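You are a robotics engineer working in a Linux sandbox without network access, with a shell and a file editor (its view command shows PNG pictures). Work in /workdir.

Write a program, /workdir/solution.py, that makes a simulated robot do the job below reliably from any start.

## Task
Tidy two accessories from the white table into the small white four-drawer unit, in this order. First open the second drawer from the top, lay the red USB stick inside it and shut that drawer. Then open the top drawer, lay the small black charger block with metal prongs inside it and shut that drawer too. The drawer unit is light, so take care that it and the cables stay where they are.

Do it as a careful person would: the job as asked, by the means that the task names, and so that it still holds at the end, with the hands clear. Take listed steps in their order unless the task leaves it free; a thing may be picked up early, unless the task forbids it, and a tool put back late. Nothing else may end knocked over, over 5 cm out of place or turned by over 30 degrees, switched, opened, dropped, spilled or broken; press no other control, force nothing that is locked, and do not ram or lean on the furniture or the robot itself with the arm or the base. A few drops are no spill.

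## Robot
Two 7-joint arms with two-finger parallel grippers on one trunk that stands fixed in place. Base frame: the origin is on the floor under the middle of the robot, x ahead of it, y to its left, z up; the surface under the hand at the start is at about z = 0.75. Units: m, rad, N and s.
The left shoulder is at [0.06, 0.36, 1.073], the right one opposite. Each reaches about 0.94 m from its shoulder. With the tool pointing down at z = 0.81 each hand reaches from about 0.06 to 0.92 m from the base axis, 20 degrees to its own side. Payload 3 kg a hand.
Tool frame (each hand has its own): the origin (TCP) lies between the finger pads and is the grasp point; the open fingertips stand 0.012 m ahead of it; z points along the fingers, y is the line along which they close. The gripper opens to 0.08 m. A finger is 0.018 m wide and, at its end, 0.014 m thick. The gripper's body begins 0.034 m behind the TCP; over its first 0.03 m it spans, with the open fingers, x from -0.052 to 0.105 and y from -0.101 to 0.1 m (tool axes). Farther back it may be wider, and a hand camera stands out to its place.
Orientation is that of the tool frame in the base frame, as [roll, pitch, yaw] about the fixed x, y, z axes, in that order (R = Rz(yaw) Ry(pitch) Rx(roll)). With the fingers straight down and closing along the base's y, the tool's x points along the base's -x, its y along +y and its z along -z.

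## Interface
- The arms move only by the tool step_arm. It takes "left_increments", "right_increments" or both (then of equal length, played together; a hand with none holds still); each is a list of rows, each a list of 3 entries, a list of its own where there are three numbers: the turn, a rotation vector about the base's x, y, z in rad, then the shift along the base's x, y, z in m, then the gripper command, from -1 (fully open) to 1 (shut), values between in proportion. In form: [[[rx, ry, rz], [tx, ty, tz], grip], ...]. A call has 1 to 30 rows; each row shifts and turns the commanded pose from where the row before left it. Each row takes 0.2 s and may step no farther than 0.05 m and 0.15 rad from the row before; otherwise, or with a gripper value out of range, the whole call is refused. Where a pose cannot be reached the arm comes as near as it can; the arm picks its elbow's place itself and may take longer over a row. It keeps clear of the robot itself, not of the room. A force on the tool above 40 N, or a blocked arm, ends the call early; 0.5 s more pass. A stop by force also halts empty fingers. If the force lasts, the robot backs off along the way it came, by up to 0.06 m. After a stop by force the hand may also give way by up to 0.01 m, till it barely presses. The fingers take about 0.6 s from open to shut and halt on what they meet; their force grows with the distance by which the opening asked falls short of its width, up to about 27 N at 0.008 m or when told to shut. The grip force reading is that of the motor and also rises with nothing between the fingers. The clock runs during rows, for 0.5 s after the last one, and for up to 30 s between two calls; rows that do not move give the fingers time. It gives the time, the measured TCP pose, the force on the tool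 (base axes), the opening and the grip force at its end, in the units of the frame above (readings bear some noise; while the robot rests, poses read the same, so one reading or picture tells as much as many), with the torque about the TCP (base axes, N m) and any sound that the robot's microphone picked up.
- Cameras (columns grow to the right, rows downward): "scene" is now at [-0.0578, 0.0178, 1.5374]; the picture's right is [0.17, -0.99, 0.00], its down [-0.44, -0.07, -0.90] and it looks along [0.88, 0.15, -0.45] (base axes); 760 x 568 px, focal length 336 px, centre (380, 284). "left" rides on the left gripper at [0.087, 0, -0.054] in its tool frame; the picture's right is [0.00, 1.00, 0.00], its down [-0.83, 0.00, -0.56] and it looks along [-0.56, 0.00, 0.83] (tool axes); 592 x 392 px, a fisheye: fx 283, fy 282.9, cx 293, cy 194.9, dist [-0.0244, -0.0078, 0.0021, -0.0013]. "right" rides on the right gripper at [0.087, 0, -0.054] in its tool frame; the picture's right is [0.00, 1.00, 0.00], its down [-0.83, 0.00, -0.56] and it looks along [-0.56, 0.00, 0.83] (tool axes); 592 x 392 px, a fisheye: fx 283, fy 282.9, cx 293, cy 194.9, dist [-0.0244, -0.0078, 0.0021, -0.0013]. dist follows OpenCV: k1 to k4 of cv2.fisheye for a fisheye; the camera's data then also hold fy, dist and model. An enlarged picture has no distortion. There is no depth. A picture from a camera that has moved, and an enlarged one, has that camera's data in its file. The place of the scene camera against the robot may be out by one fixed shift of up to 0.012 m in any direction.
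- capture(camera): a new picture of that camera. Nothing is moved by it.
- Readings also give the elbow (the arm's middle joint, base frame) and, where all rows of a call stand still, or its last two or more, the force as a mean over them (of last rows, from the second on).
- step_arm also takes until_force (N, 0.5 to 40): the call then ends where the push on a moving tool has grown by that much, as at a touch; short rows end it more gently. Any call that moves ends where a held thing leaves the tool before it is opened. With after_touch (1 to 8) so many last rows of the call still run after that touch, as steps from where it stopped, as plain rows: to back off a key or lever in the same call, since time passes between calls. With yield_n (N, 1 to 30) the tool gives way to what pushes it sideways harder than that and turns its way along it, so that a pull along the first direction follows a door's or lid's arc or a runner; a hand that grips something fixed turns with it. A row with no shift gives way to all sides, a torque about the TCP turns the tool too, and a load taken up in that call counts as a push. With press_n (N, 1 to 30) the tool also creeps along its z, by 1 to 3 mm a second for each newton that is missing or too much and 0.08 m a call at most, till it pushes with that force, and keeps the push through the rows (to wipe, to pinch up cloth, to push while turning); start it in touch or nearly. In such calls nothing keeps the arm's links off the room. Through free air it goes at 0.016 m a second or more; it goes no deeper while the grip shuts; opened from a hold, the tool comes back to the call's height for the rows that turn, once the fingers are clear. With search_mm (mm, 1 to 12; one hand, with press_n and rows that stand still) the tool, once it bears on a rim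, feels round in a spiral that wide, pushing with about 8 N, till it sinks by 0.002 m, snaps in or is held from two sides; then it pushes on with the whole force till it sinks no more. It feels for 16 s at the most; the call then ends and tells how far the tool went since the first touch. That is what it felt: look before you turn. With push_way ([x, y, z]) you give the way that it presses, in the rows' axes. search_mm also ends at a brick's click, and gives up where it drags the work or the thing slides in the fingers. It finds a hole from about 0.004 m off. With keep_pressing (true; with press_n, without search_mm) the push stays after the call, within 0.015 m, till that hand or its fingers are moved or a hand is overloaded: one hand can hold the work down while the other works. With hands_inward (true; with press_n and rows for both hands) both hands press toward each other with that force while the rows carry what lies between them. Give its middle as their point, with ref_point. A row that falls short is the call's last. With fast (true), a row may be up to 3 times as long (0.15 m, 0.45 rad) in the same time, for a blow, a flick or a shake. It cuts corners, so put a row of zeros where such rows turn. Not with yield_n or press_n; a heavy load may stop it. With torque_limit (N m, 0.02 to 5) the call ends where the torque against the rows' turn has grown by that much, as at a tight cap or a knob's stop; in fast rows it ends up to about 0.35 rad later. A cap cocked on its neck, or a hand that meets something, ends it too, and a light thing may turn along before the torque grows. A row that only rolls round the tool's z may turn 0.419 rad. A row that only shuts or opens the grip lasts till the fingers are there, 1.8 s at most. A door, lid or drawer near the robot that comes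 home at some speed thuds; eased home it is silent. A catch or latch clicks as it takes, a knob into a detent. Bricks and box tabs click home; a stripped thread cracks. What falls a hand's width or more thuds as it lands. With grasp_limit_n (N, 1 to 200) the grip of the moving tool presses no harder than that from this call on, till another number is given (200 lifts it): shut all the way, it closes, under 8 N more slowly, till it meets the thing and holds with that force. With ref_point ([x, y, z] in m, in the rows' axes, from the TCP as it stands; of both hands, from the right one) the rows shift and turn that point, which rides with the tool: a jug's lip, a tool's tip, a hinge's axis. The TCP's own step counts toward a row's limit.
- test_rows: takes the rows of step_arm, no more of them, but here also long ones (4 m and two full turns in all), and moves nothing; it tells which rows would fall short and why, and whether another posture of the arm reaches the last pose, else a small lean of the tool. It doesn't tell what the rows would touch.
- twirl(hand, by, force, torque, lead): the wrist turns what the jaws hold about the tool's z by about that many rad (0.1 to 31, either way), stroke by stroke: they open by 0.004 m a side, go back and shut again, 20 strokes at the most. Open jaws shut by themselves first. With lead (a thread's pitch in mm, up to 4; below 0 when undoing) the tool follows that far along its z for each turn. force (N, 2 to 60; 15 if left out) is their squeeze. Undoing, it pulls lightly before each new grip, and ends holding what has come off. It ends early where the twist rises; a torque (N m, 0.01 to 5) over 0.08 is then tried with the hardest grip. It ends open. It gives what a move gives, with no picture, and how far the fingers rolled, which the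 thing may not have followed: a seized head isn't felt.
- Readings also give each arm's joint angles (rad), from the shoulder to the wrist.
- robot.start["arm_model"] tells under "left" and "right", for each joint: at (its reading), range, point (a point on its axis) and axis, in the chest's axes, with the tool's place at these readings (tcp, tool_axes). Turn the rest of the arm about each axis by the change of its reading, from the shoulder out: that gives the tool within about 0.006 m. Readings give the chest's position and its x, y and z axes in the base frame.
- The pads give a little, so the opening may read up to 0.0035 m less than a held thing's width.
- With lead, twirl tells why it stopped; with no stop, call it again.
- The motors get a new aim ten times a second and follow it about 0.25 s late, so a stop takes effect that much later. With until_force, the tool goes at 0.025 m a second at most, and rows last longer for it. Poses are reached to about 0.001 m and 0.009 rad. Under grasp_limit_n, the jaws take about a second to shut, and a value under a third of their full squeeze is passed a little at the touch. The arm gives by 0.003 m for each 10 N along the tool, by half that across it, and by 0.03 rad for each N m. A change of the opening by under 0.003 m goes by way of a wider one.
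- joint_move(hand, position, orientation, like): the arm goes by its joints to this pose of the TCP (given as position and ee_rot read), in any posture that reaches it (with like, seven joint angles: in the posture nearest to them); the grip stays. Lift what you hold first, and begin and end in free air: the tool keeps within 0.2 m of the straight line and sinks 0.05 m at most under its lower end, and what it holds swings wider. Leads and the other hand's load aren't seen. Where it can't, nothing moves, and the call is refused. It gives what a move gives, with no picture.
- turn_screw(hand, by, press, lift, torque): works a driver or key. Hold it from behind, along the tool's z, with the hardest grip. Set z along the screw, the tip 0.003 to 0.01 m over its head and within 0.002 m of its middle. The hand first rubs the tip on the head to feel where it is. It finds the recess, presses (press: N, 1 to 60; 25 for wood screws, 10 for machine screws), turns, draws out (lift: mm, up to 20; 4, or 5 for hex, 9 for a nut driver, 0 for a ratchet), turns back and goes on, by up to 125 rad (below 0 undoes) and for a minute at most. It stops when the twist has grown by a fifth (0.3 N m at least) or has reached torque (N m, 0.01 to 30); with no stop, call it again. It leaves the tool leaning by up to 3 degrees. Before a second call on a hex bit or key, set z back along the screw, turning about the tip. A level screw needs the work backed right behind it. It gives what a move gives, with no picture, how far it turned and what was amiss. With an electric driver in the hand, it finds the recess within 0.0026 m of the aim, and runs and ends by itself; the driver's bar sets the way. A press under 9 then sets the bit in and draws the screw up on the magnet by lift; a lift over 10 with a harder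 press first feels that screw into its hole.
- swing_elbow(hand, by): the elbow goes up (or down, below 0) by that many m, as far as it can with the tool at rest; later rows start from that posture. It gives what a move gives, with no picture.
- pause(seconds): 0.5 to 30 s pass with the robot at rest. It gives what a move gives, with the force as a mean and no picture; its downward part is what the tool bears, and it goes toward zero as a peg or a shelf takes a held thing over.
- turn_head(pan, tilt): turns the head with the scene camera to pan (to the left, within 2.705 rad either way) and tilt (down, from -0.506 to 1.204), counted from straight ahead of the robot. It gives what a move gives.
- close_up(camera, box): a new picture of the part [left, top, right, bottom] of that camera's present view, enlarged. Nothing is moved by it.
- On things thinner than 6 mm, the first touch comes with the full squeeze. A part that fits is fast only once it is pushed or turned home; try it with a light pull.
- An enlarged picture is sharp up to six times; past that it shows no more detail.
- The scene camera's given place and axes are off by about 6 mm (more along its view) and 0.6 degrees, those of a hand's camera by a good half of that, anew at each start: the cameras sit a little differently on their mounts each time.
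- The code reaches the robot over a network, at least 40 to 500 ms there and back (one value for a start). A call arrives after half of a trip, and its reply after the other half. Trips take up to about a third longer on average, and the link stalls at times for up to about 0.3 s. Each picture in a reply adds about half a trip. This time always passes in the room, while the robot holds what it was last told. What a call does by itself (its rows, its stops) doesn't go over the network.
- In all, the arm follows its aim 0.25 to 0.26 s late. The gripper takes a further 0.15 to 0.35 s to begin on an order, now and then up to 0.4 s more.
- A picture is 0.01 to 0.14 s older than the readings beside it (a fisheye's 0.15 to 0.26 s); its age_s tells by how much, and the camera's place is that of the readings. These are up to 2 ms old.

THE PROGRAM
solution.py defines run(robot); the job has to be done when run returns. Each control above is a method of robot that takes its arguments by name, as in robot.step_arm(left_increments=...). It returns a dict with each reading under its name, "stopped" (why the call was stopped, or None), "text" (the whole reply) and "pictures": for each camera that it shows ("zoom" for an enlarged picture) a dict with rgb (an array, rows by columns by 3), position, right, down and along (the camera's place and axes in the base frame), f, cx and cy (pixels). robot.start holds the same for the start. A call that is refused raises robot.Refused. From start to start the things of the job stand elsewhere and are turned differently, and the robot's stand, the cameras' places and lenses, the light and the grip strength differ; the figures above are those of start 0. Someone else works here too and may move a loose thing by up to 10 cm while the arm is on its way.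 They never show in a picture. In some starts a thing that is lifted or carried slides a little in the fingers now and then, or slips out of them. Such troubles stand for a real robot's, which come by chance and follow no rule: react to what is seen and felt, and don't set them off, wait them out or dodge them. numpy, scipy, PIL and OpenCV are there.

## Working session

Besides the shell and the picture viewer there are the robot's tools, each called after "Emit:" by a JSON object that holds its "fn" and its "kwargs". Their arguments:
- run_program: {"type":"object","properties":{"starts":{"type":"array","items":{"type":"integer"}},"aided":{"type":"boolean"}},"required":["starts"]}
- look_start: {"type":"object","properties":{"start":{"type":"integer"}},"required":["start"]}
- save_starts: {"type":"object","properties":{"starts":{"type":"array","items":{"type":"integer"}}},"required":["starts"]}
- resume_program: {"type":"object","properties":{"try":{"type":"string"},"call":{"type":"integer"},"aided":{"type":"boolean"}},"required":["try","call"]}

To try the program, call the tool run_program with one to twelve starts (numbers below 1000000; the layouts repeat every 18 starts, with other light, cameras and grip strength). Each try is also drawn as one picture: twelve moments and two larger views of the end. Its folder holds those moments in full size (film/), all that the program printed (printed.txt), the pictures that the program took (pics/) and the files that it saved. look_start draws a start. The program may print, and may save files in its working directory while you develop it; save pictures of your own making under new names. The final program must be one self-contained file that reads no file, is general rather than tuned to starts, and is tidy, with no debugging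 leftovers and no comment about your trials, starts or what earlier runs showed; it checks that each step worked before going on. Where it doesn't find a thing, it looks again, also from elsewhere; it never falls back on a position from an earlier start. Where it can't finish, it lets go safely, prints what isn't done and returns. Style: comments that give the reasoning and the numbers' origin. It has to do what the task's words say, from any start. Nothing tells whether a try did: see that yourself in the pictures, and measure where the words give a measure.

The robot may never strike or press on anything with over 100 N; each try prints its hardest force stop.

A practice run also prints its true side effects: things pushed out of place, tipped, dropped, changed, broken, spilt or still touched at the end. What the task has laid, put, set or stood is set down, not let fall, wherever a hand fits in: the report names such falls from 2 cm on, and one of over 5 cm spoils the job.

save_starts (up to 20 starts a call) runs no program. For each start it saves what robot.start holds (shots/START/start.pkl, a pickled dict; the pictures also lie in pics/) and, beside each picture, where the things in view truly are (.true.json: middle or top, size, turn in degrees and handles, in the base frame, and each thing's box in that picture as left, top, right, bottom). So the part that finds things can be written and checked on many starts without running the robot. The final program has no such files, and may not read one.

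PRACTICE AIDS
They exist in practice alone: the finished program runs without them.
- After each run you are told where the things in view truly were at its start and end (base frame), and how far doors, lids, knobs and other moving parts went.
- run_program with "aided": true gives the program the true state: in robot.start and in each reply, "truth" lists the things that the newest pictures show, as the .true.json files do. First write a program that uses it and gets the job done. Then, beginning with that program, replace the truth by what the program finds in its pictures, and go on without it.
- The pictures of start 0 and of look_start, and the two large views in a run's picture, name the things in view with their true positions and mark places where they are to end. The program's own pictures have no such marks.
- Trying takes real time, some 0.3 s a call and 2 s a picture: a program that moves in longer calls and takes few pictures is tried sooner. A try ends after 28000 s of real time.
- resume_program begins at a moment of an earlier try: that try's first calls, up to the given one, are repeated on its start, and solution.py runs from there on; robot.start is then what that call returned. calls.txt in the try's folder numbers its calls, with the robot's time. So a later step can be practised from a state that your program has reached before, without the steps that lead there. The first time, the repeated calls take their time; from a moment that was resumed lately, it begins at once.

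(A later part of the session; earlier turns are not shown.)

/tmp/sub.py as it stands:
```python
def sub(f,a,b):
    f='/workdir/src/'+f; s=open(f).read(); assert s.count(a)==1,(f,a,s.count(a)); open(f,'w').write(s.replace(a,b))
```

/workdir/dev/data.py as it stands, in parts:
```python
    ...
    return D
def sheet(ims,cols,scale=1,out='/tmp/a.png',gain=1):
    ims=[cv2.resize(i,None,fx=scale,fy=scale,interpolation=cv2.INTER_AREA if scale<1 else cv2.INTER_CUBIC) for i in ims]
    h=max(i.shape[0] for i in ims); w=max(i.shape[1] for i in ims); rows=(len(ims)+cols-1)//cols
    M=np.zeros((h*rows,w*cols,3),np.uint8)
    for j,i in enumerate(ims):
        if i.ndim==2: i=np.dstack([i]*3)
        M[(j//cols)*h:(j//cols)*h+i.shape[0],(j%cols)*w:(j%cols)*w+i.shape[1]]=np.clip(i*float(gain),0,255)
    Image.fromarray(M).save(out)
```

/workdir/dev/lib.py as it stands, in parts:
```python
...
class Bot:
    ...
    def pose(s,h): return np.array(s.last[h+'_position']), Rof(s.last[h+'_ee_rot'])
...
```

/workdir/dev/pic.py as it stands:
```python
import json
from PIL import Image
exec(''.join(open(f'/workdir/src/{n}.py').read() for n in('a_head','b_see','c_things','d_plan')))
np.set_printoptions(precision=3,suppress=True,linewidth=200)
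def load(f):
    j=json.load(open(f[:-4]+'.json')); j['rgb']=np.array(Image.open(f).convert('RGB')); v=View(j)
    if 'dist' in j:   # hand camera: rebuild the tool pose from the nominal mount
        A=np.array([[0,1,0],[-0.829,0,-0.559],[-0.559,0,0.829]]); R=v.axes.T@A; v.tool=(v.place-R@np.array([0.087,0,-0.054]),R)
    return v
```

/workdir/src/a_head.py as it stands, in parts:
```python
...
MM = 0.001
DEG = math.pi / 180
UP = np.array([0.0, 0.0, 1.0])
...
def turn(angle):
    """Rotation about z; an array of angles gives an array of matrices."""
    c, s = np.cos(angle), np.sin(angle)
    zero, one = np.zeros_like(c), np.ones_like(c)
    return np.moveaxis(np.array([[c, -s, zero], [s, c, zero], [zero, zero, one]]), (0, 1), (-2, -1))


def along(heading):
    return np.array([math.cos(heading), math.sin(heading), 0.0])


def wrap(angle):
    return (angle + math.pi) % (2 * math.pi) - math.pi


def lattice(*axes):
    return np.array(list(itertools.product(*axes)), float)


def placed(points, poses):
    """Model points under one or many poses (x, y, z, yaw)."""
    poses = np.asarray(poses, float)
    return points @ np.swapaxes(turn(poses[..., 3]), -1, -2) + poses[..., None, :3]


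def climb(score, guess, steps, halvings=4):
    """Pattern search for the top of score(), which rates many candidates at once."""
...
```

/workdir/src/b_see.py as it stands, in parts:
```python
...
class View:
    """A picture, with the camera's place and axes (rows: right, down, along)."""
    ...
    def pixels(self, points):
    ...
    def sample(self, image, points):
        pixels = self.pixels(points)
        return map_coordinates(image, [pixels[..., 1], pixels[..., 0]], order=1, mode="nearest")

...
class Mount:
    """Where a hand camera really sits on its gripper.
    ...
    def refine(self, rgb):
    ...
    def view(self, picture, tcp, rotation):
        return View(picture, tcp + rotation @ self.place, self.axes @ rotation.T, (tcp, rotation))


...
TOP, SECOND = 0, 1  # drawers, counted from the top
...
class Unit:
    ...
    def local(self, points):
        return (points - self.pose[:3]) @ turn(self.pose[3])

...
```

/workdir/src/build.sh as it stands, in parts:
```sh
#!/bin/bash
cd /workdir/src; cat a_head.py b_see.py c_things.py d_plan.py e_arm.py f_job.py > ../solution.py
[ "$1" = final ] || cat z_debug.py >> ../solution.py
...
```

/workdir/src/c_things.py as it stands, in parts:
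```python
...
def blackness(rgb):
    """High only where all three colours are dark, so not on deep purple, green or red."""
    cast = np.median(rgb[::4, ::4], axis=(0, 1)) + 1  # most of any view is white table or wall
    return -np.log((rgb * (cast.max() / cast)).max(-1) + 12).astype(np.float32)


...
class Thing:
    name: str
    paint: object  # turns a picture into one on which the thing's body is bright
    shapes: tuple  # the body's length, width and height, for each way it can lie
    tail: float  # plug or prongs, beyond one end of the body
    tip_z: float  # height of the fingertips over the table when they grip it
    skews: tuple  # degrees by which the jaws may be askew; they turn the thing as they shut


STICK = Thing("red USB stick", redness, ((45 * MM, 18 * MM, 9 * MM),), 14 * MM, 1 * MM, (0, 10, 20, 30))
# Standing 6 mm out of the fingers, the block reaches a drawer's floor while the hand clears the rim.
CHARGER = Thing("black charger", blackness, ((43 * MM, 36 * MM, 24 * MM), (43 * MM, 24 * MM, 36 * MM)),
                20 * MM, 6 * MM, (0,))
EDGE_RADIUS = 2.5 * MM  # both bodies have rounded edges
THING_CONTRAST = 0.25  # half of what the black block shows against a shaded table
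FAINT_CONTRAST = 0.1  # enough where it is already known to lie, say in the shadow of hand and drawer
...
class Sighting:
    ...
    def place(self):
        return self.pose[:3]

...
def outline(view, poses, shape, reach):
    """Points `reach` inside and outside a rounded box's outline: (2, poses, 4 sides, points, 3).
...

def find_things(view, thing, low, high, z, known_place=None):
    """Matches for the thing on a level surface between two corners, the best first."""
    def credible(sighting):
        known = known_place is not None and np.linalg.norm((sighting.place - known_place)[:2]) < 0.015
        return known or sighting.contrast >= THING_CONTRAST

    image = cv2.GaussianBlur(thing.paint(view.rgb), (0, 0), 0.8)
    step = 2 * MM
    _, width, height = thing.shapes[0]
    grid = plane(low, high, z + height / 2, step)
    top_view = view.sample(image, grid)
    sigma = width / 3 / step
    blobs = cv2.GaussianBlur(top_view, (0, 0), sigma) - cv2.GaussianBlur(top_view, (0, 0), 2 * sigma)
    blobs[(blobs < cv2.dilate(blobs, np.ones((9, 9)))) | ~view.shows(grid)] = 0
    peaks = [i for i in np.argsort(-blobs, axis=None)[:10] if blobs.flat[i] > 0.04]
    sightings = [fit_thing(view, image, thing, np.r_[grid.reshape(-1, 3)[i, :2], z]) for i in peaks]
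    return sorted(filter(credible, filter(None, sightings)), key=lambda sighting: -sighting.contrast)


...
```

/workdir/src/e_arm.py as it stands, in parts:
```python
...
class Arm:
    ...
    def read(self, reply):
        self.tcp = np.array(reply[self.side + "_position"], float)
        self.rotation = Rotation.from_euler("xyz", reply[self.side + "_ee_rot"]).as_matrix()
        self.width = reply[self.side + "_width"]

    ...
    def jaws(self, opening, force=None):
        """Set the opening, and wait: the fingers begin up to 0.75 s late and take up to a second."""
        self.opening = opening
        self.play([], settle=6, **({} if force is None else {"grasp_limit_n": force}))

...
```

```bash
cd /workdir; cat > dev/mkset.py <<'EOF'
# dataset of calibrated hand-camera views of the charger on the table / things in drawers, from aided runs
import glob,re,pickle,sys
exec(open('/workdir/dev/pic.py').read())
out=[]
for d in sorted(glob.glob('/workdir/runs/01[1-9]_start*')+glob.glob('/workdir/runs/0[2-9]*_start*')):
    try: log=open(d+'/debug.txt').read()
    except: continue
    T=re.findall(r'TRUE plug \[(.*?)\] (\S+)',log)
    if not T or 'charger' not in log: continue
    c=np.array(eval(T[0][0])); yaw=float(T[0][1])*DEG; c=np.r_[c[:2]-0.01*along(yaw)[:2],.75]
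    U=re.findall(r'fit_unit \(U\[(.*?)\] (\S+) \{\}',log)[0]; U=np.r_[np.array(U[0].split(),float)*MM,float(U[1])*DEG]
    picked=False
    for side in ('left','right'):
        fs=sorted(glob.glob(f'{d}/pics/*_{side}.png')); V=[load(f) for f in fs]
        pic=lambda v:dict(rgb=v.rgb,position=v.place,right=v.axes[0],down=v.axes[1],along=v.axes[2],f=v.focal[0],fy=v.focal[1],cx=v.centre[0]+.5,cy=v.centre[1]+.5,dist=v.dist)
        m=Mount(pic(V[0]),*V[0].tool)
        if len(V)<2: continue
        for v in V[:4]: m.pictures.append(v.rgb)
        m.refine(m.pictures.pop()); laid=False
        for f,v in zip(fs[1:],V[1:]):
            t,R=v.tool; w=m.view(pic(v),t,R); pitch=math.asin(-R[2,2])/DEG
            if pitch<70: continue
            loc=Unit(U).local(t); indr=abs(loc[1])<0.03 and -0.14<loc[0]<-0.07 and t[2]>0.96
            if indr:
                dr=TOP if min(abs(t[2]-1.027),abs(t[2]-1.077))<0.0012+0.003 and side=='left' else SECOND
                out.append(('top' if dr==TOP else 'second',f,w,U)); laid|=dr==TOP
            elif side=='left' and not laid and np.linalg.norm((t-c)[:2])<0.2: out.append(('table',f,w,np.r_[c,yaw]))
for o in out: o[2].__dict__
pickle.dump([(a,f,w.__dict__,c) for a,f,w,c in out],open('/workdir/dev/set.pkl','wb'))
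print({k:sum(o[0]==k for o in out) for k in('table','top','second')})
EOF
python3 dev/mkset.py; cat >> dev/pic.py <<'EOF'
def dataset(kind):
    import pickle
    for a,f,w,c in pickle.load(open('/workdir/dev/set.pkl','rb')):
        if a==kind: v=View.__new__(View); v.__dict__=w; yield f.split('runs/')[1].replace('/pics','')[:-4],v,c
def tiles(ims,cols,out='/tmp/a.png'):
    h,w=ims[0].shape[:2]; M=np.zeros((h*math.ceil(len(ims)/cols),w*cols,3),np.uint8)
    for i,im in enumerate(ims): M[i//cols*h:i//cols*h+h,i%cols*w:i%cols*w+w]=im
    Image.fromarray(M).save(out)
def crop(v,p,s=None,k=3,n=150):
    u=v.pixels(p); r=0.055*283/np.linalg.norm(p-v.place); k=n/2/r
    A=np.array([[k,0,n/2-k*u[0]],[0,k,n/2-k*u[1]]]); im=cv2.warpAffine(v.rgb,A,(n,n),flags=cv2.INTER_CUBIC)
    im=(255*(im/255)**0.6).astype(np.uint8)
    if s is not None:
        for q in v.pixels(outline(v,s.pose[None],s.shape,0)[0,0].reshape(-1,3)): cv2.circle(im,tuple(np.round(A@[*q,1]).astype(int)),0,(0,255,0),-1)
    return im
EOF
cat > dev/t_charger.py <<'EOF'
exec(open('/workdir/dev/pic.py').read())
import time
ims=[];E=[];t0=time.time()
for n,v,c in dataset('table'):
    r=find_things(v,CHARGER,c[:2]-.2,c[:2]+.2,.75); s=r[0] if r else None
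    im=crop(v,c[:3]+UP*.012,s)
    if s: e=(*((s.place-c[:3])[:2]*1000),wrap(2*(s.pose[3]-c[3]))/2/DEG,s.contrast); E.append(e); txt=f'{e[0]:.0f},{e[1]:.0f} {e[2]:.0f}d c{e[3]:.2f}'+(' W' if s.shape[1]<.03 else '')+(' +' if any(np.linalg.norm(x.place-s.place)>.02 for x in r) else '')
    else: txt='NONE'
    cv2.putText(im,txt,(2,12),0,.4,(255,0,0)); cv2.putText(im,n[9:-5],(2,146),0,.35,(0,0,255)); ims.append(im)
E=np.array(E); print(len(ims),'missed',len(ims)-len(E),'mean',E.mean(0),'sd',E.std(0),'max',np.abs(E).max(0),'minc',E[:,3].min(),(time.time()-t0)/len(ims))
tiles(ims,10)
EOF
python3 dev/t_charger.py
```

```text
{'table': 56, 'top': 16, 'second': 18}
56 missed 2 mean [-0.428  0.903 -0.444  0.582] sd [2.632 1.303 9.082 0.104] max [13.75   3.625 54.     0.785] minc 0.3586592674255371 1.0033652697290694
```

View /tmp/a.png

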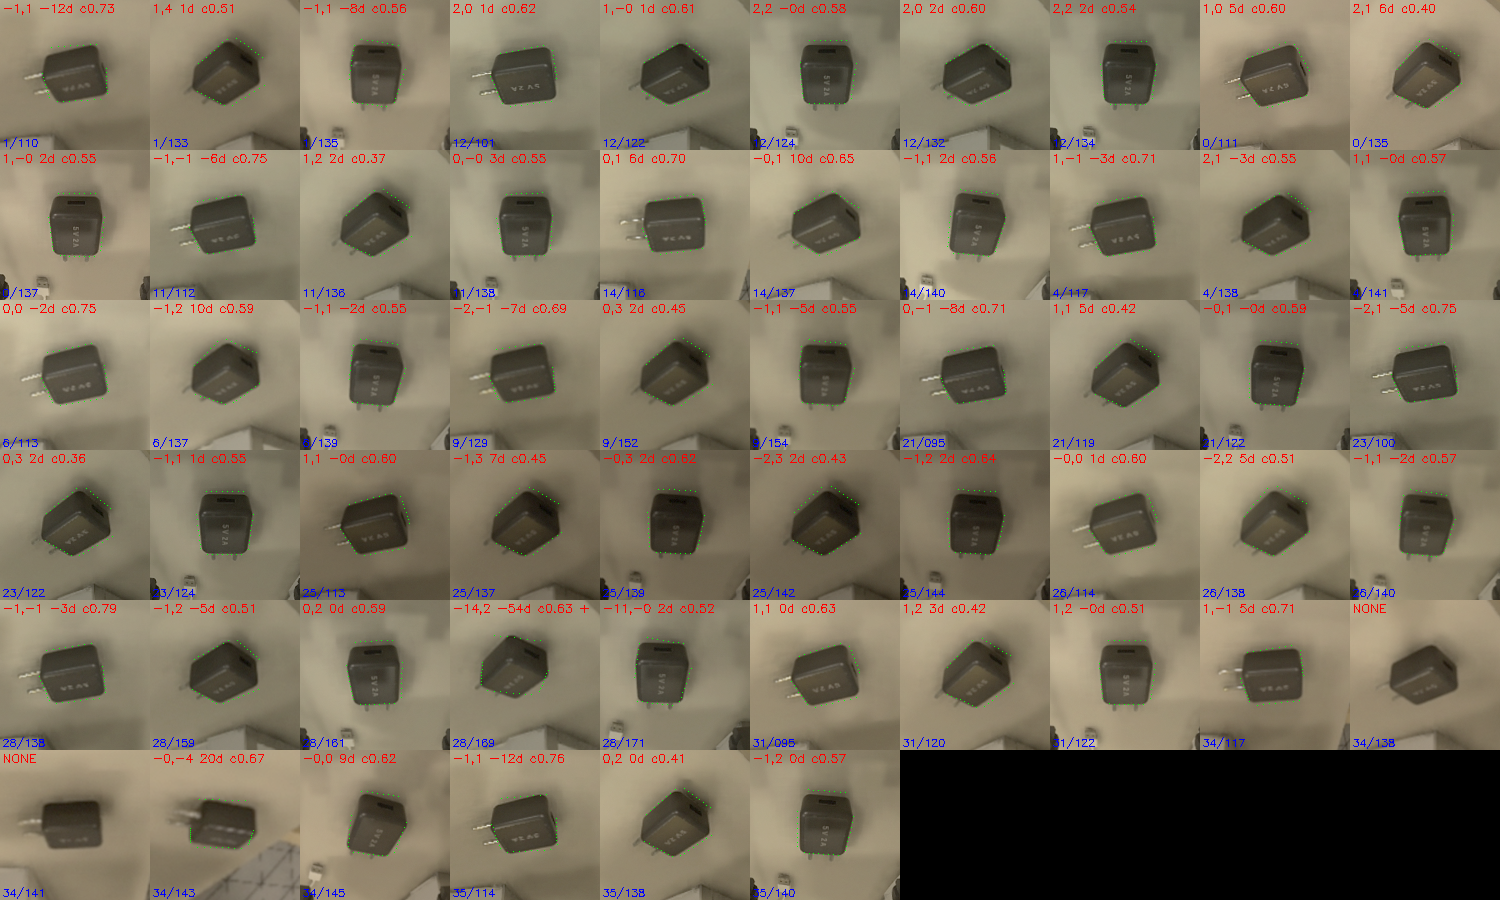

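```bash
cd /workdir; python3 - <<'EOF'
s=open('dev/mkset.py').read()
s=s.replace("            if pitch<70: continue\n","""            if side=='right' and pitch>30 and t[2]<0.95 and t[1]<-0.1:
                S=[(np.array(eval(a)),float(b)*DEG) for a,b in re.findall(r'TRUE usb \\[(.*?)\\] (\\S+)',log) if eval(a)[2]<0.7545]
                S=[np.r_[p[:2]-0.007*along(y)[:2],.75,y] for p,y in S]
                r=find_things(w,STICK,t[:2]-.2,t[:2]+.25,.75)
                if r: out.append(('stick',f,w,min(S,key=lambda p:np.linalg.norm(p[:2]-r[0].place[:2]))))
                else: print('no stick',f)
                continue
            if pitch<70: continue
""").replace("('table','top','second')","('table','top','second','stick')")
s=s.replace("elif side=='left' and not laid","elif not re.search('start28/pics/1[67][91]',f) and side=='left' and not laid").replace("start28/pics/1[67][91]","start28/pics/(169|171)")
open('dev/mkset.py','w').write(s)
EOF
python3 dev/mkset.py; cat > dev/t_charger.py <<'EOF'
exec(open('/workdir/dev/pic.py').read())
import time,sys
if len(sys.argv)>1: exec(open(sys.argv[1]).read())
ims=[]
for kind,th in (('table',CHARGER),('stick',STICK)):
  E=[];t0=time.time();N=0;X=[]
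  for n,v,c in dataset(kind):
    r=find_things(v,th,c[:2]-.2,c[:2]+.2,.75); s=r[0] if r else None; N+=1
    im=crop(v,c[:3]+UP*.012,s); bad=True
    if s:
        e=(*((s.place-c[:3])[:2]*1000),wrap(2*(s.pose[3]-c[3]))/2/DEG,s.contrast); E.append(e); txt=f'{e[0]:.0f},{e[1]:.0f} {e[2]:.0f}d c{e[3]:.2f}'+(' W' if s.shape!=th.shapes[0] else '')
        X+=[(n,round(x.contrast,2)) for x in r if np.linalg.norm(x.place-s.place)>.02]; bad=abs(e[2])>5 or max(map(abs,e[:2]))>4 or 'W' in txt or s.contrast<.35
    else: txt='NONE'
    cv2.putText(im,txt,(2,12),0,.4,(255,0,0)); cv2.putText(im,n[9:-5],(2,146),0,.35,(0,0,255))
    if bad: ims.append(im)
  E=np.array(E); print(kind,N,'missed',N-len(E),'mean',E.mean(0),'sd',E.std(0),'max',np.abs(E).max(0),'minc',round(E[:,3].min(),2),round((time.time()-t0)/N,2),'extra',X)
if ims: tiles(ims,10)
EOF
python3 dev/t_charger.py
cat > /tmp/v1.py <<'EOF'
def outline(view, poses, shape, reach):
    """Points `reach` inside and outside a rounded box's outline: (2, poses, 8 edges, points, 3), and weights."""
    core = np.array(shape) / 2 - EDGE_RADIUS
    normals = np.array([[1, 0, 0], [0, 1, 0], [-1, 0, 0], [0, -1, 0]], float)
    rotations = np.swapaxes(turn(poses[:, 3]), -1, -2)
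    middles = placed(normals * core + UP * shape[2] / 2, poses)
    ways = np.cross(UP, normals) @ rotations
    outward = np.cross(ways, view.place - middles)
    outward /= np.linalg.norm(outward, axis=-1, keepdims=True)
    middles += np.sign(outward[..., 2:]) * core[2] * UP
    spread = np.linspace(-0.85, 0.85, 8)[:, None] * core[[1, 0, 1, 0], None, None]
    lines = middles[:, :, None] + spread * ways[:, :, None]
    return np.array([lines + (EDGE_RADIUS + r) * outward[:, :, None] for r in (-reach, reach)])
def fit_thing(view, image, thing, place):
    length, width, height = thing.shapes[0]
    def score(poses, shape, reach):
        return np.arcsinh(np.subtract(*view.sample(image, outline(view, poses, shape, reach))) / SAT).mean((1, 2))
    span = np.linspace(-0.7, 0.7, 9) * height
    poses = np.r_[place, 0] + lattice(span, span, [0], np.arange(0, 180, 10) * DEG)
    fits = []
    for shape in thing.shapes:
        values = score(poses, shape, 3 * MM)
        alike = np.cos(2 * (poses[:, 3] - poses[values.argmax(), 3])) > 0
        for half in (alike, ~alike):
            seed = poses[half][values[half].argmax()]
            seed, _ = climb(lambda p: score(p, shape, 1.8*MM), seed, (2*MM, 2*MM, 0, 6 * DEG), 1)
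            fits.append((*climb(lambda p: score(p, shape, FINE), seed, (MM, MM, 0, 4 * DEG), 2), shape))
    pose, _, shape = max(fits, key=lambda fit: fit[1])
    inside, outside = np.median(view.sample(image, outline(view, pose[None], shape, 4 * MM))[:, 0], axis=-1)
    body = np.percentile(view.sample(image, placed(lattice((-0.25*length,0,0.25*length),(-0.25*width,0,0.25*width),[height/2]),pose)),65)
    contrast = float(min(body, inside.min()) - outside.max())
    return Sighting(thing, pose, shape, contrast, view) if contrast >= FAINT_CONTRAST else None
SAT=0.15; FINE=0.8*MM
EOF
python3 dev/t_charger.py /tmp/v1.py
```

```text
no stick /workdir/runs/014_start34/pics/188_right.png
no stick /workdir/runs/014_start34/pics/190_right.png
no stick /workdir/runs/014_start34/pics/192_right.png
no stick /workdir/runs/014_start34/pics/214_right.png
no stick /workdir/runs/014_start34/pics/217_right.png
no stick /workdir/runs/014_start34/pics/219_right.png
{'table': 54, 'top': 16, 'second': 18, 'stick': 79}
table 54 missed 2 mean [0.038 0.909 0.538 0.582] sd [1.121 1.313 5.423 0.106] max [ 2.25   3.625 19.5    0.785] minc 0.36 0.94 extra []
stick 79 missed 1 mean [1.13  0.33  0.442 0.666] sd [1.276 1.462 3.729 0.074] max [ 4.5    4.625 21.5    0.8  ] minc 0.46 0.25 extra []
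table 54 missed 3 mean [-1.148  0.875 -0.569  0.563] sd [1.469 1.569 4.362 0.14 ] max [ 4.8    3.8   20.     0.763] minc 0.26 1.53 extra [('012_start4/138_left', 0.44), ('014_start28/159_left', 0.31)]
stick 79 missed 6 mean [0.942 0.44  0.644 0.643] sd [1.33  1.642 3.517 0.083] max [ 5.3    5.7   21.     0.798] minc 0.44 0.52 extra [('012_start6/042_right', 0.28), ('012_start6/066_right', 0.3), ('014_start25/040_right', 0.4), ('014_start28/087_right', 0.28)]
```

View /tmp/a.png

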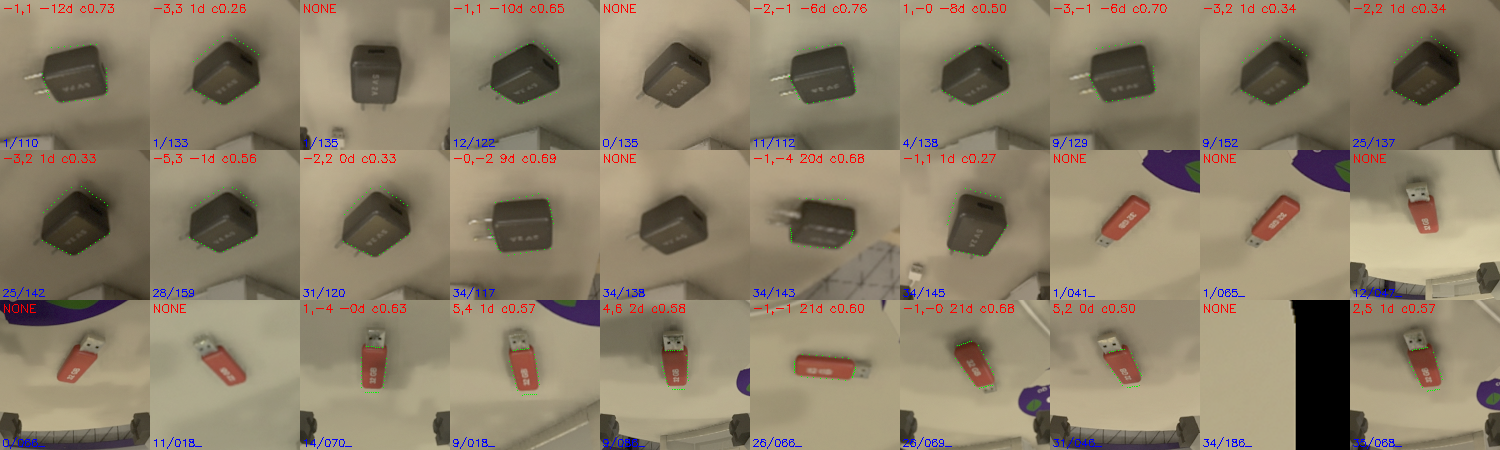

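```bash
cd /workdir; cat > /tmp/f.py <<'EOF'
exec(open('/workdir/dev/pic.py').read())
D=[(n,v,c,cv2.GaussianBlur(blackness(v.rgb),(0,0),0.8)) for n,v,c in dataset('table')][::2]
def ev(shape,r,reach=0.8*MM):
    global EDGE_RADIUS; EDGE_RADIUS=r; out=[]
    for n,v,c,im in D:
        sc=lambda p: np.arcsinh(np.subtract(*v.sample(im,outline(v,p,shape,reach)))/0.1).mean((1,2))
        p,s=climb(sc,c,(MM,MM,0,3*DEG),2); out.append((s,*((p-c)[:2]*1000),(p[3]-c[3])/DEG))
    out=np.array(out); return out[:,0].mean(),out[:,1:].mean(0),out[:,1:].std(0)
for L,W,H,r in ((43,36,24,2.5),(43,36,24,4),(43,36,24,5.5),(41,36,24,4),(45,36,24,4),(43,36,21,4),(43,34.5,24,4),(42,36,24,5),(41,36,24,5.5),(39,36,24,4)):
    print((L,W,H,r),*ev((L*MM,W*MM,H*MM),r*MM))
EOF
python3 /tmp/f.py; python3 -c "
import json,glob
for t in json.load(open(glob.glob('/workdir/shots/0/pics/*scene*.true.json')[0])):
    if 'charger' in str(t.get('name')): print(t)" 2>&1 | cut -c1-300
```

```text
(43, 36, 24, 2.5) 1.7593208772164803 [-0.898  1.     0.167] [1.469 1.234 2.375]
(43, 36, 24, 4) 2.096124838899683 [ 0.083 -0.491  0.028] [0.697 0.924 1.266]
(43, 36, 24, 5.5) 2.33594192398919 [ 0.056 -0.815  0.056] [0.692 0.693 0.934]
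(41, 36, 24, 4) 2.2554522487852307 [ 0.065 -0.62   0.25 ] [0.682 0.695 0.612]
(45, 36, 24, 4) 1.933537902655425 [0.046 1.028 0.417] [0.681 1.096 1.359]
(43, 36, 21, 4) 2.2991336275030068 [ 1.083 -1.843 -0.028] [1.052 0.743 0.721]
(43, 34.5, 24, 4) 2.2525204640847667 [-0.009 -0.481 -0.   ] [0.692 0.938 1.173]
(42, 36, 24, 5) 2.3421539200676813 [ 0.065 -0.704  0.25 ] [0.686 0.736 0.677]
(41, 36, 24, 5.5) 2.2900501180578163 [ 0.037 -0.676  0.25 ] [0.648 0.745 0.677]
(39, 36, 24, 4) 2.0689755898934825 [ 0.083 -0.602  0.056] [0.717 0.8   1.117]
Traceback (most recent call last):
  File "<string>", line 4, in <module>
    if 'charger' in str(t.get('name')): print(t)
                        ^^^^^
AttributeError: 'str' object has no attribute 'get'
```

```bash
cd /workdir/src; python3 - <<'EOF'
exec(open('/tmp/sub.py').read())
C='c_things.py'
sub(C, '''    tail: float  # plug or prongs, beyond one end of the body
''','''    rounding: float  # radius of the body's edges
    tail: float  # plug or prongs, beyond one end of the body
''')
s=open(C).read(); i=s.index('STICK = Thing'); j=s.index('THING_CONTRAST =')
s=s[:i]+'''# The sizes were measured on the things, in hand-camera pictures and between the jaws.
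STICK = Thing("red USB stick", redness, shapes=((45 * MM, 18 * MM, 9 * MM),),
              rounding=2.5 * MM, tail=14 * MM, tip_z=1 * MM, skews=(0, 10, 20, 30))
# Standing 6 mm out of the fingers, the block reaches a drawer's floor while the hand clears the rim.
CHARGER = Thing("black charger", blackness, shapes=((42 * MM, 36 * MM, 24 * MM), (42 * MM, 24 * MM, 36 * MM)),
                rounding=5 * MM, tail=20 * MM, tip_z=6 * MM, skews=(0,))
'''+s[j:]
s=s.replace('def outline(view, poses, shape, reach):','def outline(view, poses, shape, rounding, reach):').replace('EDGE_RADIUS','rounding')
i=s.index('def fit_thing'); j=s.index('def find_things')
s=s[:i]+'''def fit_thing(view, image, thing, place):
    """Lay the thing's outline on the picture near a place. None if it is no match."""
    length, width, height = thing.shapes[0]
    ring = np.array([along(a) for a in np.arange(0, 360, 15) * DEG])
    body, ground = (np.percentile(view.sample(image, place + radius * ring + UP * height / 2), 65)
                    for radius in (0.35 * width, length))
    if body - ground < THING_CONTRAST:
        return None
    # Between these levels lies the outline; lettering, highlights and soft shadows lie beyond them.
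    levels = np.clip(image, *(ground + (body - ground) * np.array([LO, HI])))

    def score(poses, shape, reaches=REACHES):
        return np.mean([np.subtract(*view.sample(levels, outline(view, poses, shape, thing.rounding, reach)))
                        for reach in reaches], axis=(0, 2, 3))

    span = np.linspace(-0.7, 0.7, 9) * height  # its shadow draws the first guess off by up to that much
    poses = np.r_[place, 0] + lattice(span, span, [0], np.arange(0, 180, 10) * DEG)
    fits = []
    for shape in thing.shapes:
        values = score(poses, shape, [3 * MM])
        # A nearly square block fits almost as well a quarter turn on, so both are refined.
        alike = np.cos(2 * (poses[:, 3] - poses[values.argmax(), 3])) > 0
        for half in (alike, ~alike):
            seed = poses[half][values[half].argmax()]
            fits.append((*climb(lambda p: score(p, shape), seed, (MM, MM, 0, 4 * DEG), 3), shape))
    pose, _, shape = max(fits, key=lambda fit: fit[1])
    # The real thing stands out on all four sides; a gap or a shadow is open somewhere.
    inside, outside = np.median(view.sample(image, outline(view, pose[None], shape, thing.rounding, 4 * MM)), axis=-1)
    contrast = float(min(body, inside.min()) - outside.max())
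    return Sighting(thing, pose, shape, contrast, view) if contrast >= FAINT_CONTRAST else None


'''+s[j:]
open(C,'w').write(s)
EOF
cd ..; sed -i 's/outline(v,s.pose\[None\],s.shape,0)/outline(v,s.pose[None],s.shape,s.thing.rounding,0)/' dev/pic.py
sed -i "s/  for n,v,c in dataset(kind):/  for n,v,c in dataset(kind):\n    if n[9:-5] in ('34\/186_','26\/066_','26\/069_'): continue/" dev/t_charger.py
for o in "LO=.3;HI=.75;REACHES=(.8*MM,2*MM,4*MM)" "LO=.3;HI=.9;REACHES=(.8*MM,2*MM)" ; do echo "$o" > /tmp/v$RANDOM.py; done
echo "LO=.3;HI=.75;REACHES=(.8*MM,2*MM,4*MM)" > /tmp/va.py; echo "LO=.3;HI=.9;REACHES=(.8*MM,2*MM)" > /tmp/vb.py
(python3 dev/t_charger.py /tmp/va.py > /tmp/oa &  python3 dev/t_charger.py /tmp/vb.py > /tmp/ob; wait); cat /tmp/oa /tmp/ob
```

```text
table 54 missed 7 mean [-0.227  0.276  0.862  0.478] sd [1.535 2.214 1.786 0.101] max [ 6.25  11.35   5.5    0.761] minc 0.25 0.95 extra [('012_start4/138_left', 0.25), ('014_start28/159_left', 0.25), ('014_start31/122_left', 0.37)]
stick 76 missed 0 mean [ 1.099  0.334 -0.138  0.667] sd [1.232 1.534 1.576 0.076] max [4.45  5.45  5.    0.796] minc 0.46 0.37 extra []
table 54 missed 7 mean [-0.404  0.451  0.83   0.465] sd [1.612 3.125 2.529 0.093] max [ 6.375 12.1   12.     0.758] minc 0.27 0.77 extra []
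stick 76 missed 1 mean [1.521 0.624 0.053 0.63 ] sd [1.623 1.96  1.674 0.098] max [5.325 5.825 7.    0.798] minc 0.41 0.25 extra []
```

```bash
cd /workdir; cat > /tmp/d.py <<'EOF'
exec(open('/workdir/dev/pic.py').read()); exec(open('/tmp/va.py').read())
import inspect
src=open('/workdir/src/c_things.py').read(); src=src[src.index('def fit_thing'):src.index('def find_things')]
src=src.replace("    if body - ground <","    near=np.linalg.norm(place-C[:3])<.035\n    if near: LOG.append(f'seed {(place-C[:3])[:2]*1000} b-g {body-ground:.2f}')\n    if body - ground <").replace("    return Sighting(","    if near: LOG.append(' '.join(f'{np.round((p-C)[:2]*1000)}{(p[3]-C[3])/DEG:.0f}/{s[1]*1000:.0f}:{q:.3f}' for p,q,s in fits)+f' body {body-ground:.2f} in {inside-ground} out {outside-ground}')\n    return Sighting(")
exec(src)
for n,v,c in dataset('table'):
    C=c;LOG=[]; r=find_things(v,CHARGER,c[:2]-.2,c[:2]+.2,.75)
    if not r or r[0].contrast<.3 or np.linalg.norm(r[0].place-c[:3])>.005: print(n,*LOG,sep='\n   ')
EOF
python3 /tmp/d.py | cut -c1-220
```

```text
011_start1/133_left
   seed [-4. 16.] b-g 1.08
   [-0.  2.]180/36:0.349 [-4.  4.]126/36:0.243 [-6. 13.]180/24:0.325 [-8. 10.]140/24:0.308 body 1.08 in [[1.458 0.975 0.852 1.012]] out [[0.594 0.021 0.084 0.05 ]]
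012_start0/135_left
   seed [ 0. 16.] b-g 1.07
   [ 1. -0.]181/36:0.357 [-2.  4.]120/36:0.228 [-3. 11.]178/24:0.325 [-6.  9.]124/24:0.286 body 1.07 in [[1.575 0.827 0.876 0.97 ]] out [[0.665 0.046 0.101 0.102]]
012_start11/136_left
   seed [-4. 14.] b-g 1.23
   [-0. -0.]180/36:0.385 [ 0. -4.]112/36:0.235 [-6. 12.]183/24:0.352 [-9.  9.]132/24:0.326 body 1.23 in [[1.546 0.987 0.785 0.976]] out [[0.691 0.021 0.033 0.032]]
012_start6/137_left
   seed [-6. 14.] b-g 1.27
   [-1.  1.]182/36:0.420 [-1.  3.]114/36:0.282 [-10.   9.]128/24:0.315 [-7.  0.]190/24:0.300 body 1.27 in [[1.368 1.207 0.797 0.921]] out [[ 0.544  0.212 -0.018 -0.01 ]]
012_start9/152_left
   seed [-6. 16.] b-g 1.12
   [-1.  1.]182/36:0.350 [-6.  3.]128/36:0.233 [-7.  8.]181/24:0.321 [-17.   4.]90/24:0.229 body 1.12 in [[1.438 0.984 0.822 0.99 ]] out [[0.665 0.006 0.051 0.023]]
014_start21/119_left
   seed [-2. 16.] b-g 1.13
   [ 1. -1.]179/36:0.367 [-3.  5.]124/36:0.232 [-5. 11.]180/24:0.367 [-14.   3.]92/24:0.238 body 1.13 in [[1.648 0.929 0.868 1.003]] out [[0.833 0.049 0.068 0.064]]
014_start23/122_left
   seed [-6. 16.] b-g 1.11
   [-0.  1.]180/36:0.366 [ 1. -3.]109/36:0.234 [-6. 11.]182/24:0.386 [-10.  10.]145/24:0.307 body 1.11 in [[0.593 1.059 0.918 0.992]] out [[0.134 0.108 0.072 0.032]]
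014_start25/137_left
   seed [-4. 16.] b-g 1.22
   [-0.  1.]182/36:0.378 [-5.  6.]123/36:0.253 [-6. 13.]181/24:0.360 [-8. 10.]138/24:0.341 body 1.22 in [[1.527 0.945 0.861 1.004]] out [[0.816 0.038 0.076 0.058]]
014_start25/142_left
   seed [-4. 16.] b-g 1.24
   [-1.  1.]180/36:0.383 [-5.  5.]124/36:0.256 [-6. 13.]181/24:0.369 [-8. 10.]139/24:0.345 body 1.24 in [[1.494 0.959 0.848 1.009]] out [[0.799 0.041 0.087 0.064]]
014_start31/120_left
   seed [-2. 16.] b-g 1.10
   [1. 0.]181/36:0.365 [-2.  5.]124/36:0.230 [-5. 12.]180/24:0.345 [-14.   4.]92/24:0.228 body 1.10 in [[1.498 0.882 0.794 0.971]] out [[0.751 0.012 0.027 0.045]]
014_start35/138_left
   seed [-4. 16.] b-g 1.21
   [-0.  0.]182/36:0.379 [-2. -2.]124/36:0.251 [-6.  8.]181/24:0.380 [-15.   3.]93/24:0.248 body 1.21 in [[0.984 0.985 0.877 0.975]] out [[0.221 0.085 0.048 0.065]]
```

```bash
cd /workdir/src; python3 - <<'EOF'
exec(open('/tmp/sub.py').read())
C='c_things.py'
s=open(C).read()
i=s.index('    # Between these levels'); j=s.index('def find_things')
s=s[:i]+'''    # Between these levels lies the outline; lettering, highlights and most shadows lie beyond them.
    levels = np.clip(image, *(ground + (body - ground) * np.array([0.3, 0.75])))

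    def sides(picture, poses, shape, reach):
        return view.sample(picture, outline(view, poses, shape, thing.rounding, reach))

    def rough(poses, shape):
        return np.subtract(*sides(levels, poses, shape, 3 * MM)).mean((1, 2))

    def sharp(poses, shape):  # a shadow at its foot can be as dark as the thing, but never as sharp
        return np.arcsinh(np.subtract(*sides(image, poses, shape, 0.8 * MM)) / SAT).mean((1, 2)) + MIX * rough(poses, shape) / (body - ground)

    span = np.linspace(-0.7, 0.7, 9) * height  # that shadow draws the first guess off by up to so much
    poses = np.r_[place, 0] + lattice(span, span, [0], np.arange(0, 180, 10) * DEG)
    fits = []
    for shape in thing.shapes:
        values = rough(poses, shape)
        # A nearly square block fits almost as well a quarter turn on, so both are refined.
        alike = np.cos(2 * (poses[:, 3] - poses[values.argmax(), 3])) > 0
        for half in (alike, ~alike):
            seed, _ = climb(lambda p: rough(p, shape), poses[half][values[half].argmax()], (MM, MM, 0, 4 * DEG), 0)
            fits.append((*climb(lambda p: sharp(p, shape), seed, (MM, MM, 0, 3 * DEG), 2), shape))
    pose, _, shape = max(fits, key=lambda fit: fit[1])
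    # The real thing stands out on all four sides; a gap or a shadow is open somewhere.
    inside, outside = np.median(sides(image, pose[None], shape, 4 * MM)[:, 0], axis=-1)
    contrast = float(min((inside - outside).min(), min(body, inside.min()) - np.sort(outside)[-2]))
    return Sighting(thing, pose, shape, contrast, view) if contrast >= FAINT_CONTRAST else None


'''+s[j:]
open(C,'w').write(s)
EOF
cd ..; echo "SAT=.1;MIX=0" > /tmp/va.py; echo "SAT=.1;MIX=3" > /tmp/vb.py
(python3 dev/t_charger.py /tmp/va.py > /tmp/oa &  python3 dev/t_charger.py /tmp/vb.py > /tmp/ob; wait); cat /tmp/oa /tmp/ob
```

```text
table 54 missed 0 mean [ 0.024 -0.681  0.111  0.674] sd [0.789 0.756 1.702 0.078] max [ 2.05  2.3  11.    0.82] minc 0.52 1.1 extra [('014_start28/159_left', 0.3), ('014_start31/122_left', 0.45), ('014_start34/145_left', 0.31)]
stick 76 missed 4 mean [ 0.833  0.277 -0.101  0.648] sd [1.274 1.435 0.791 0.108] max [5.45  5.45  3.5   0.807] minc 0.26 0.21 extra []
table 54 missed 0 mean [ 0.024 -0.631  0.264  0.673] sd [0.791 0.76  2.148 0.079] max [ 2.05   2.3   14.     0.813] minc 0.53 1.04 extra [('011_start1/135_left', 0.27), ('014_start28/159_left', 0.25), ('014_start31/122_left', 0.44), ('014_start34/145_left', 0.3)]
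stick 76 missed 0 mean [ 0.875  0.342 -0.22   0.677] sd [0.992 1.254 0.751 0.07 ] max [2.8   4.7   2.75  0.807] minc 0.49 0.28 extra []
```

```bash
cd /workdir/src; python3 - <<'EOF'
exec(open('/tmp/sub.py').read())
sub('c_things.py', '''        return np.arcsinh(np.subtract(*sides(image, poses, shape, 0.8 * MM)) / SAT).mean((1, 2)) + MIX * rough(poses, shape) / (body - ground)
''', '''        steps = np.subtract(*sides(image, poses, shape, 0.8 * MM))
        return np.arcsinh(steps / 0.1).mean((1, 2)) + 3 * rough(poses, shape) / (body - ground)
''')
EOF
cd ..; cat > /tmp/d.py <<'EOF'
exec(open('/workdir/dev/pic.py').read())
src=open('/workdir/src/c_things.py').read(); src=src[src.index('def fit_thing'):src.index('def find_things')]
src=src.replace("    return Sighting(","    if contrast>.15: LOG.append((pose,shape,contrast,max(f[1] for f in fits),rough(pose[None],shape)[0]/(body-ground)/.45,body-ground))\n    return Sighting(")
exec(src); real=[];ims=[]
for kind in ('table','stick'):
 for n,v,c in dataset(kind):
    LOG=[]; find_things(v,CHARGER,c[:2]-.2,c[:2]+.2,.75)
    for p,s,*q in LOG:
        if np.linalg.norm(p[:2]-c[:2])<.01 and kind=='table': real.append(q)
        else:
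            print(n,p[:2],np.array(q)); im=crop(v,p[:3],Sighting(CHARGER,p,s,0,v)); ims.append(im)
print(np.percentile(real,[0,5,50],axis=0)); tiles(ims,10)
EOF
python3 /tmp/d.py | cut -c1-220
```

```text
011_start1/135_left [0.713 0.22 ] [0.268 1.781 0.514 0.996]
012_start14/137_left [0.764 0.4  ] [0.222 1.449 0.28  0.914]
014_start21/119_left [0.93  0.216] [0.217 2.259 0.619 0.602]
014_start28/159_left [0.857 0.27 ] [0.25  1.973 0.554 0.981]
014_start28/159_left [0.77  0.313] [0.237 1.369 0.298 0.855]
014_start31/120_left [0.931 0.165] [0.15  2.199 0.595 0.32 ]
014_start31/122_left [0.718 0.169] [0.439 1.864 0.433 1.021]
014_start34/145_left [0.866 0.214] [0.296 2.337 0.694 0.484]
011_start12/018_right [ 0.839 -0.12 ] [0.154 2.225 0.613 0.572]
012_start4/071_right [ 0.791 -0.166] [0.392 2.234 0.748 0.318]
012_start6/019_right [ 0.838 -0.218] [0.221 2.02  0.675 0.631]
014_start34/071_right [ 0.845 -0.31 ] [0.231 1.359 0.581 0.284]
014_start35/068_right [ 0.851 -0.214] [0.189 2.448 0.683 0.274]
[[0.526 2.903 0.732 1.039]
 [0.552 3.108 0.745 1.056]
 [0.683 3.633 0.876 1.162]]
```

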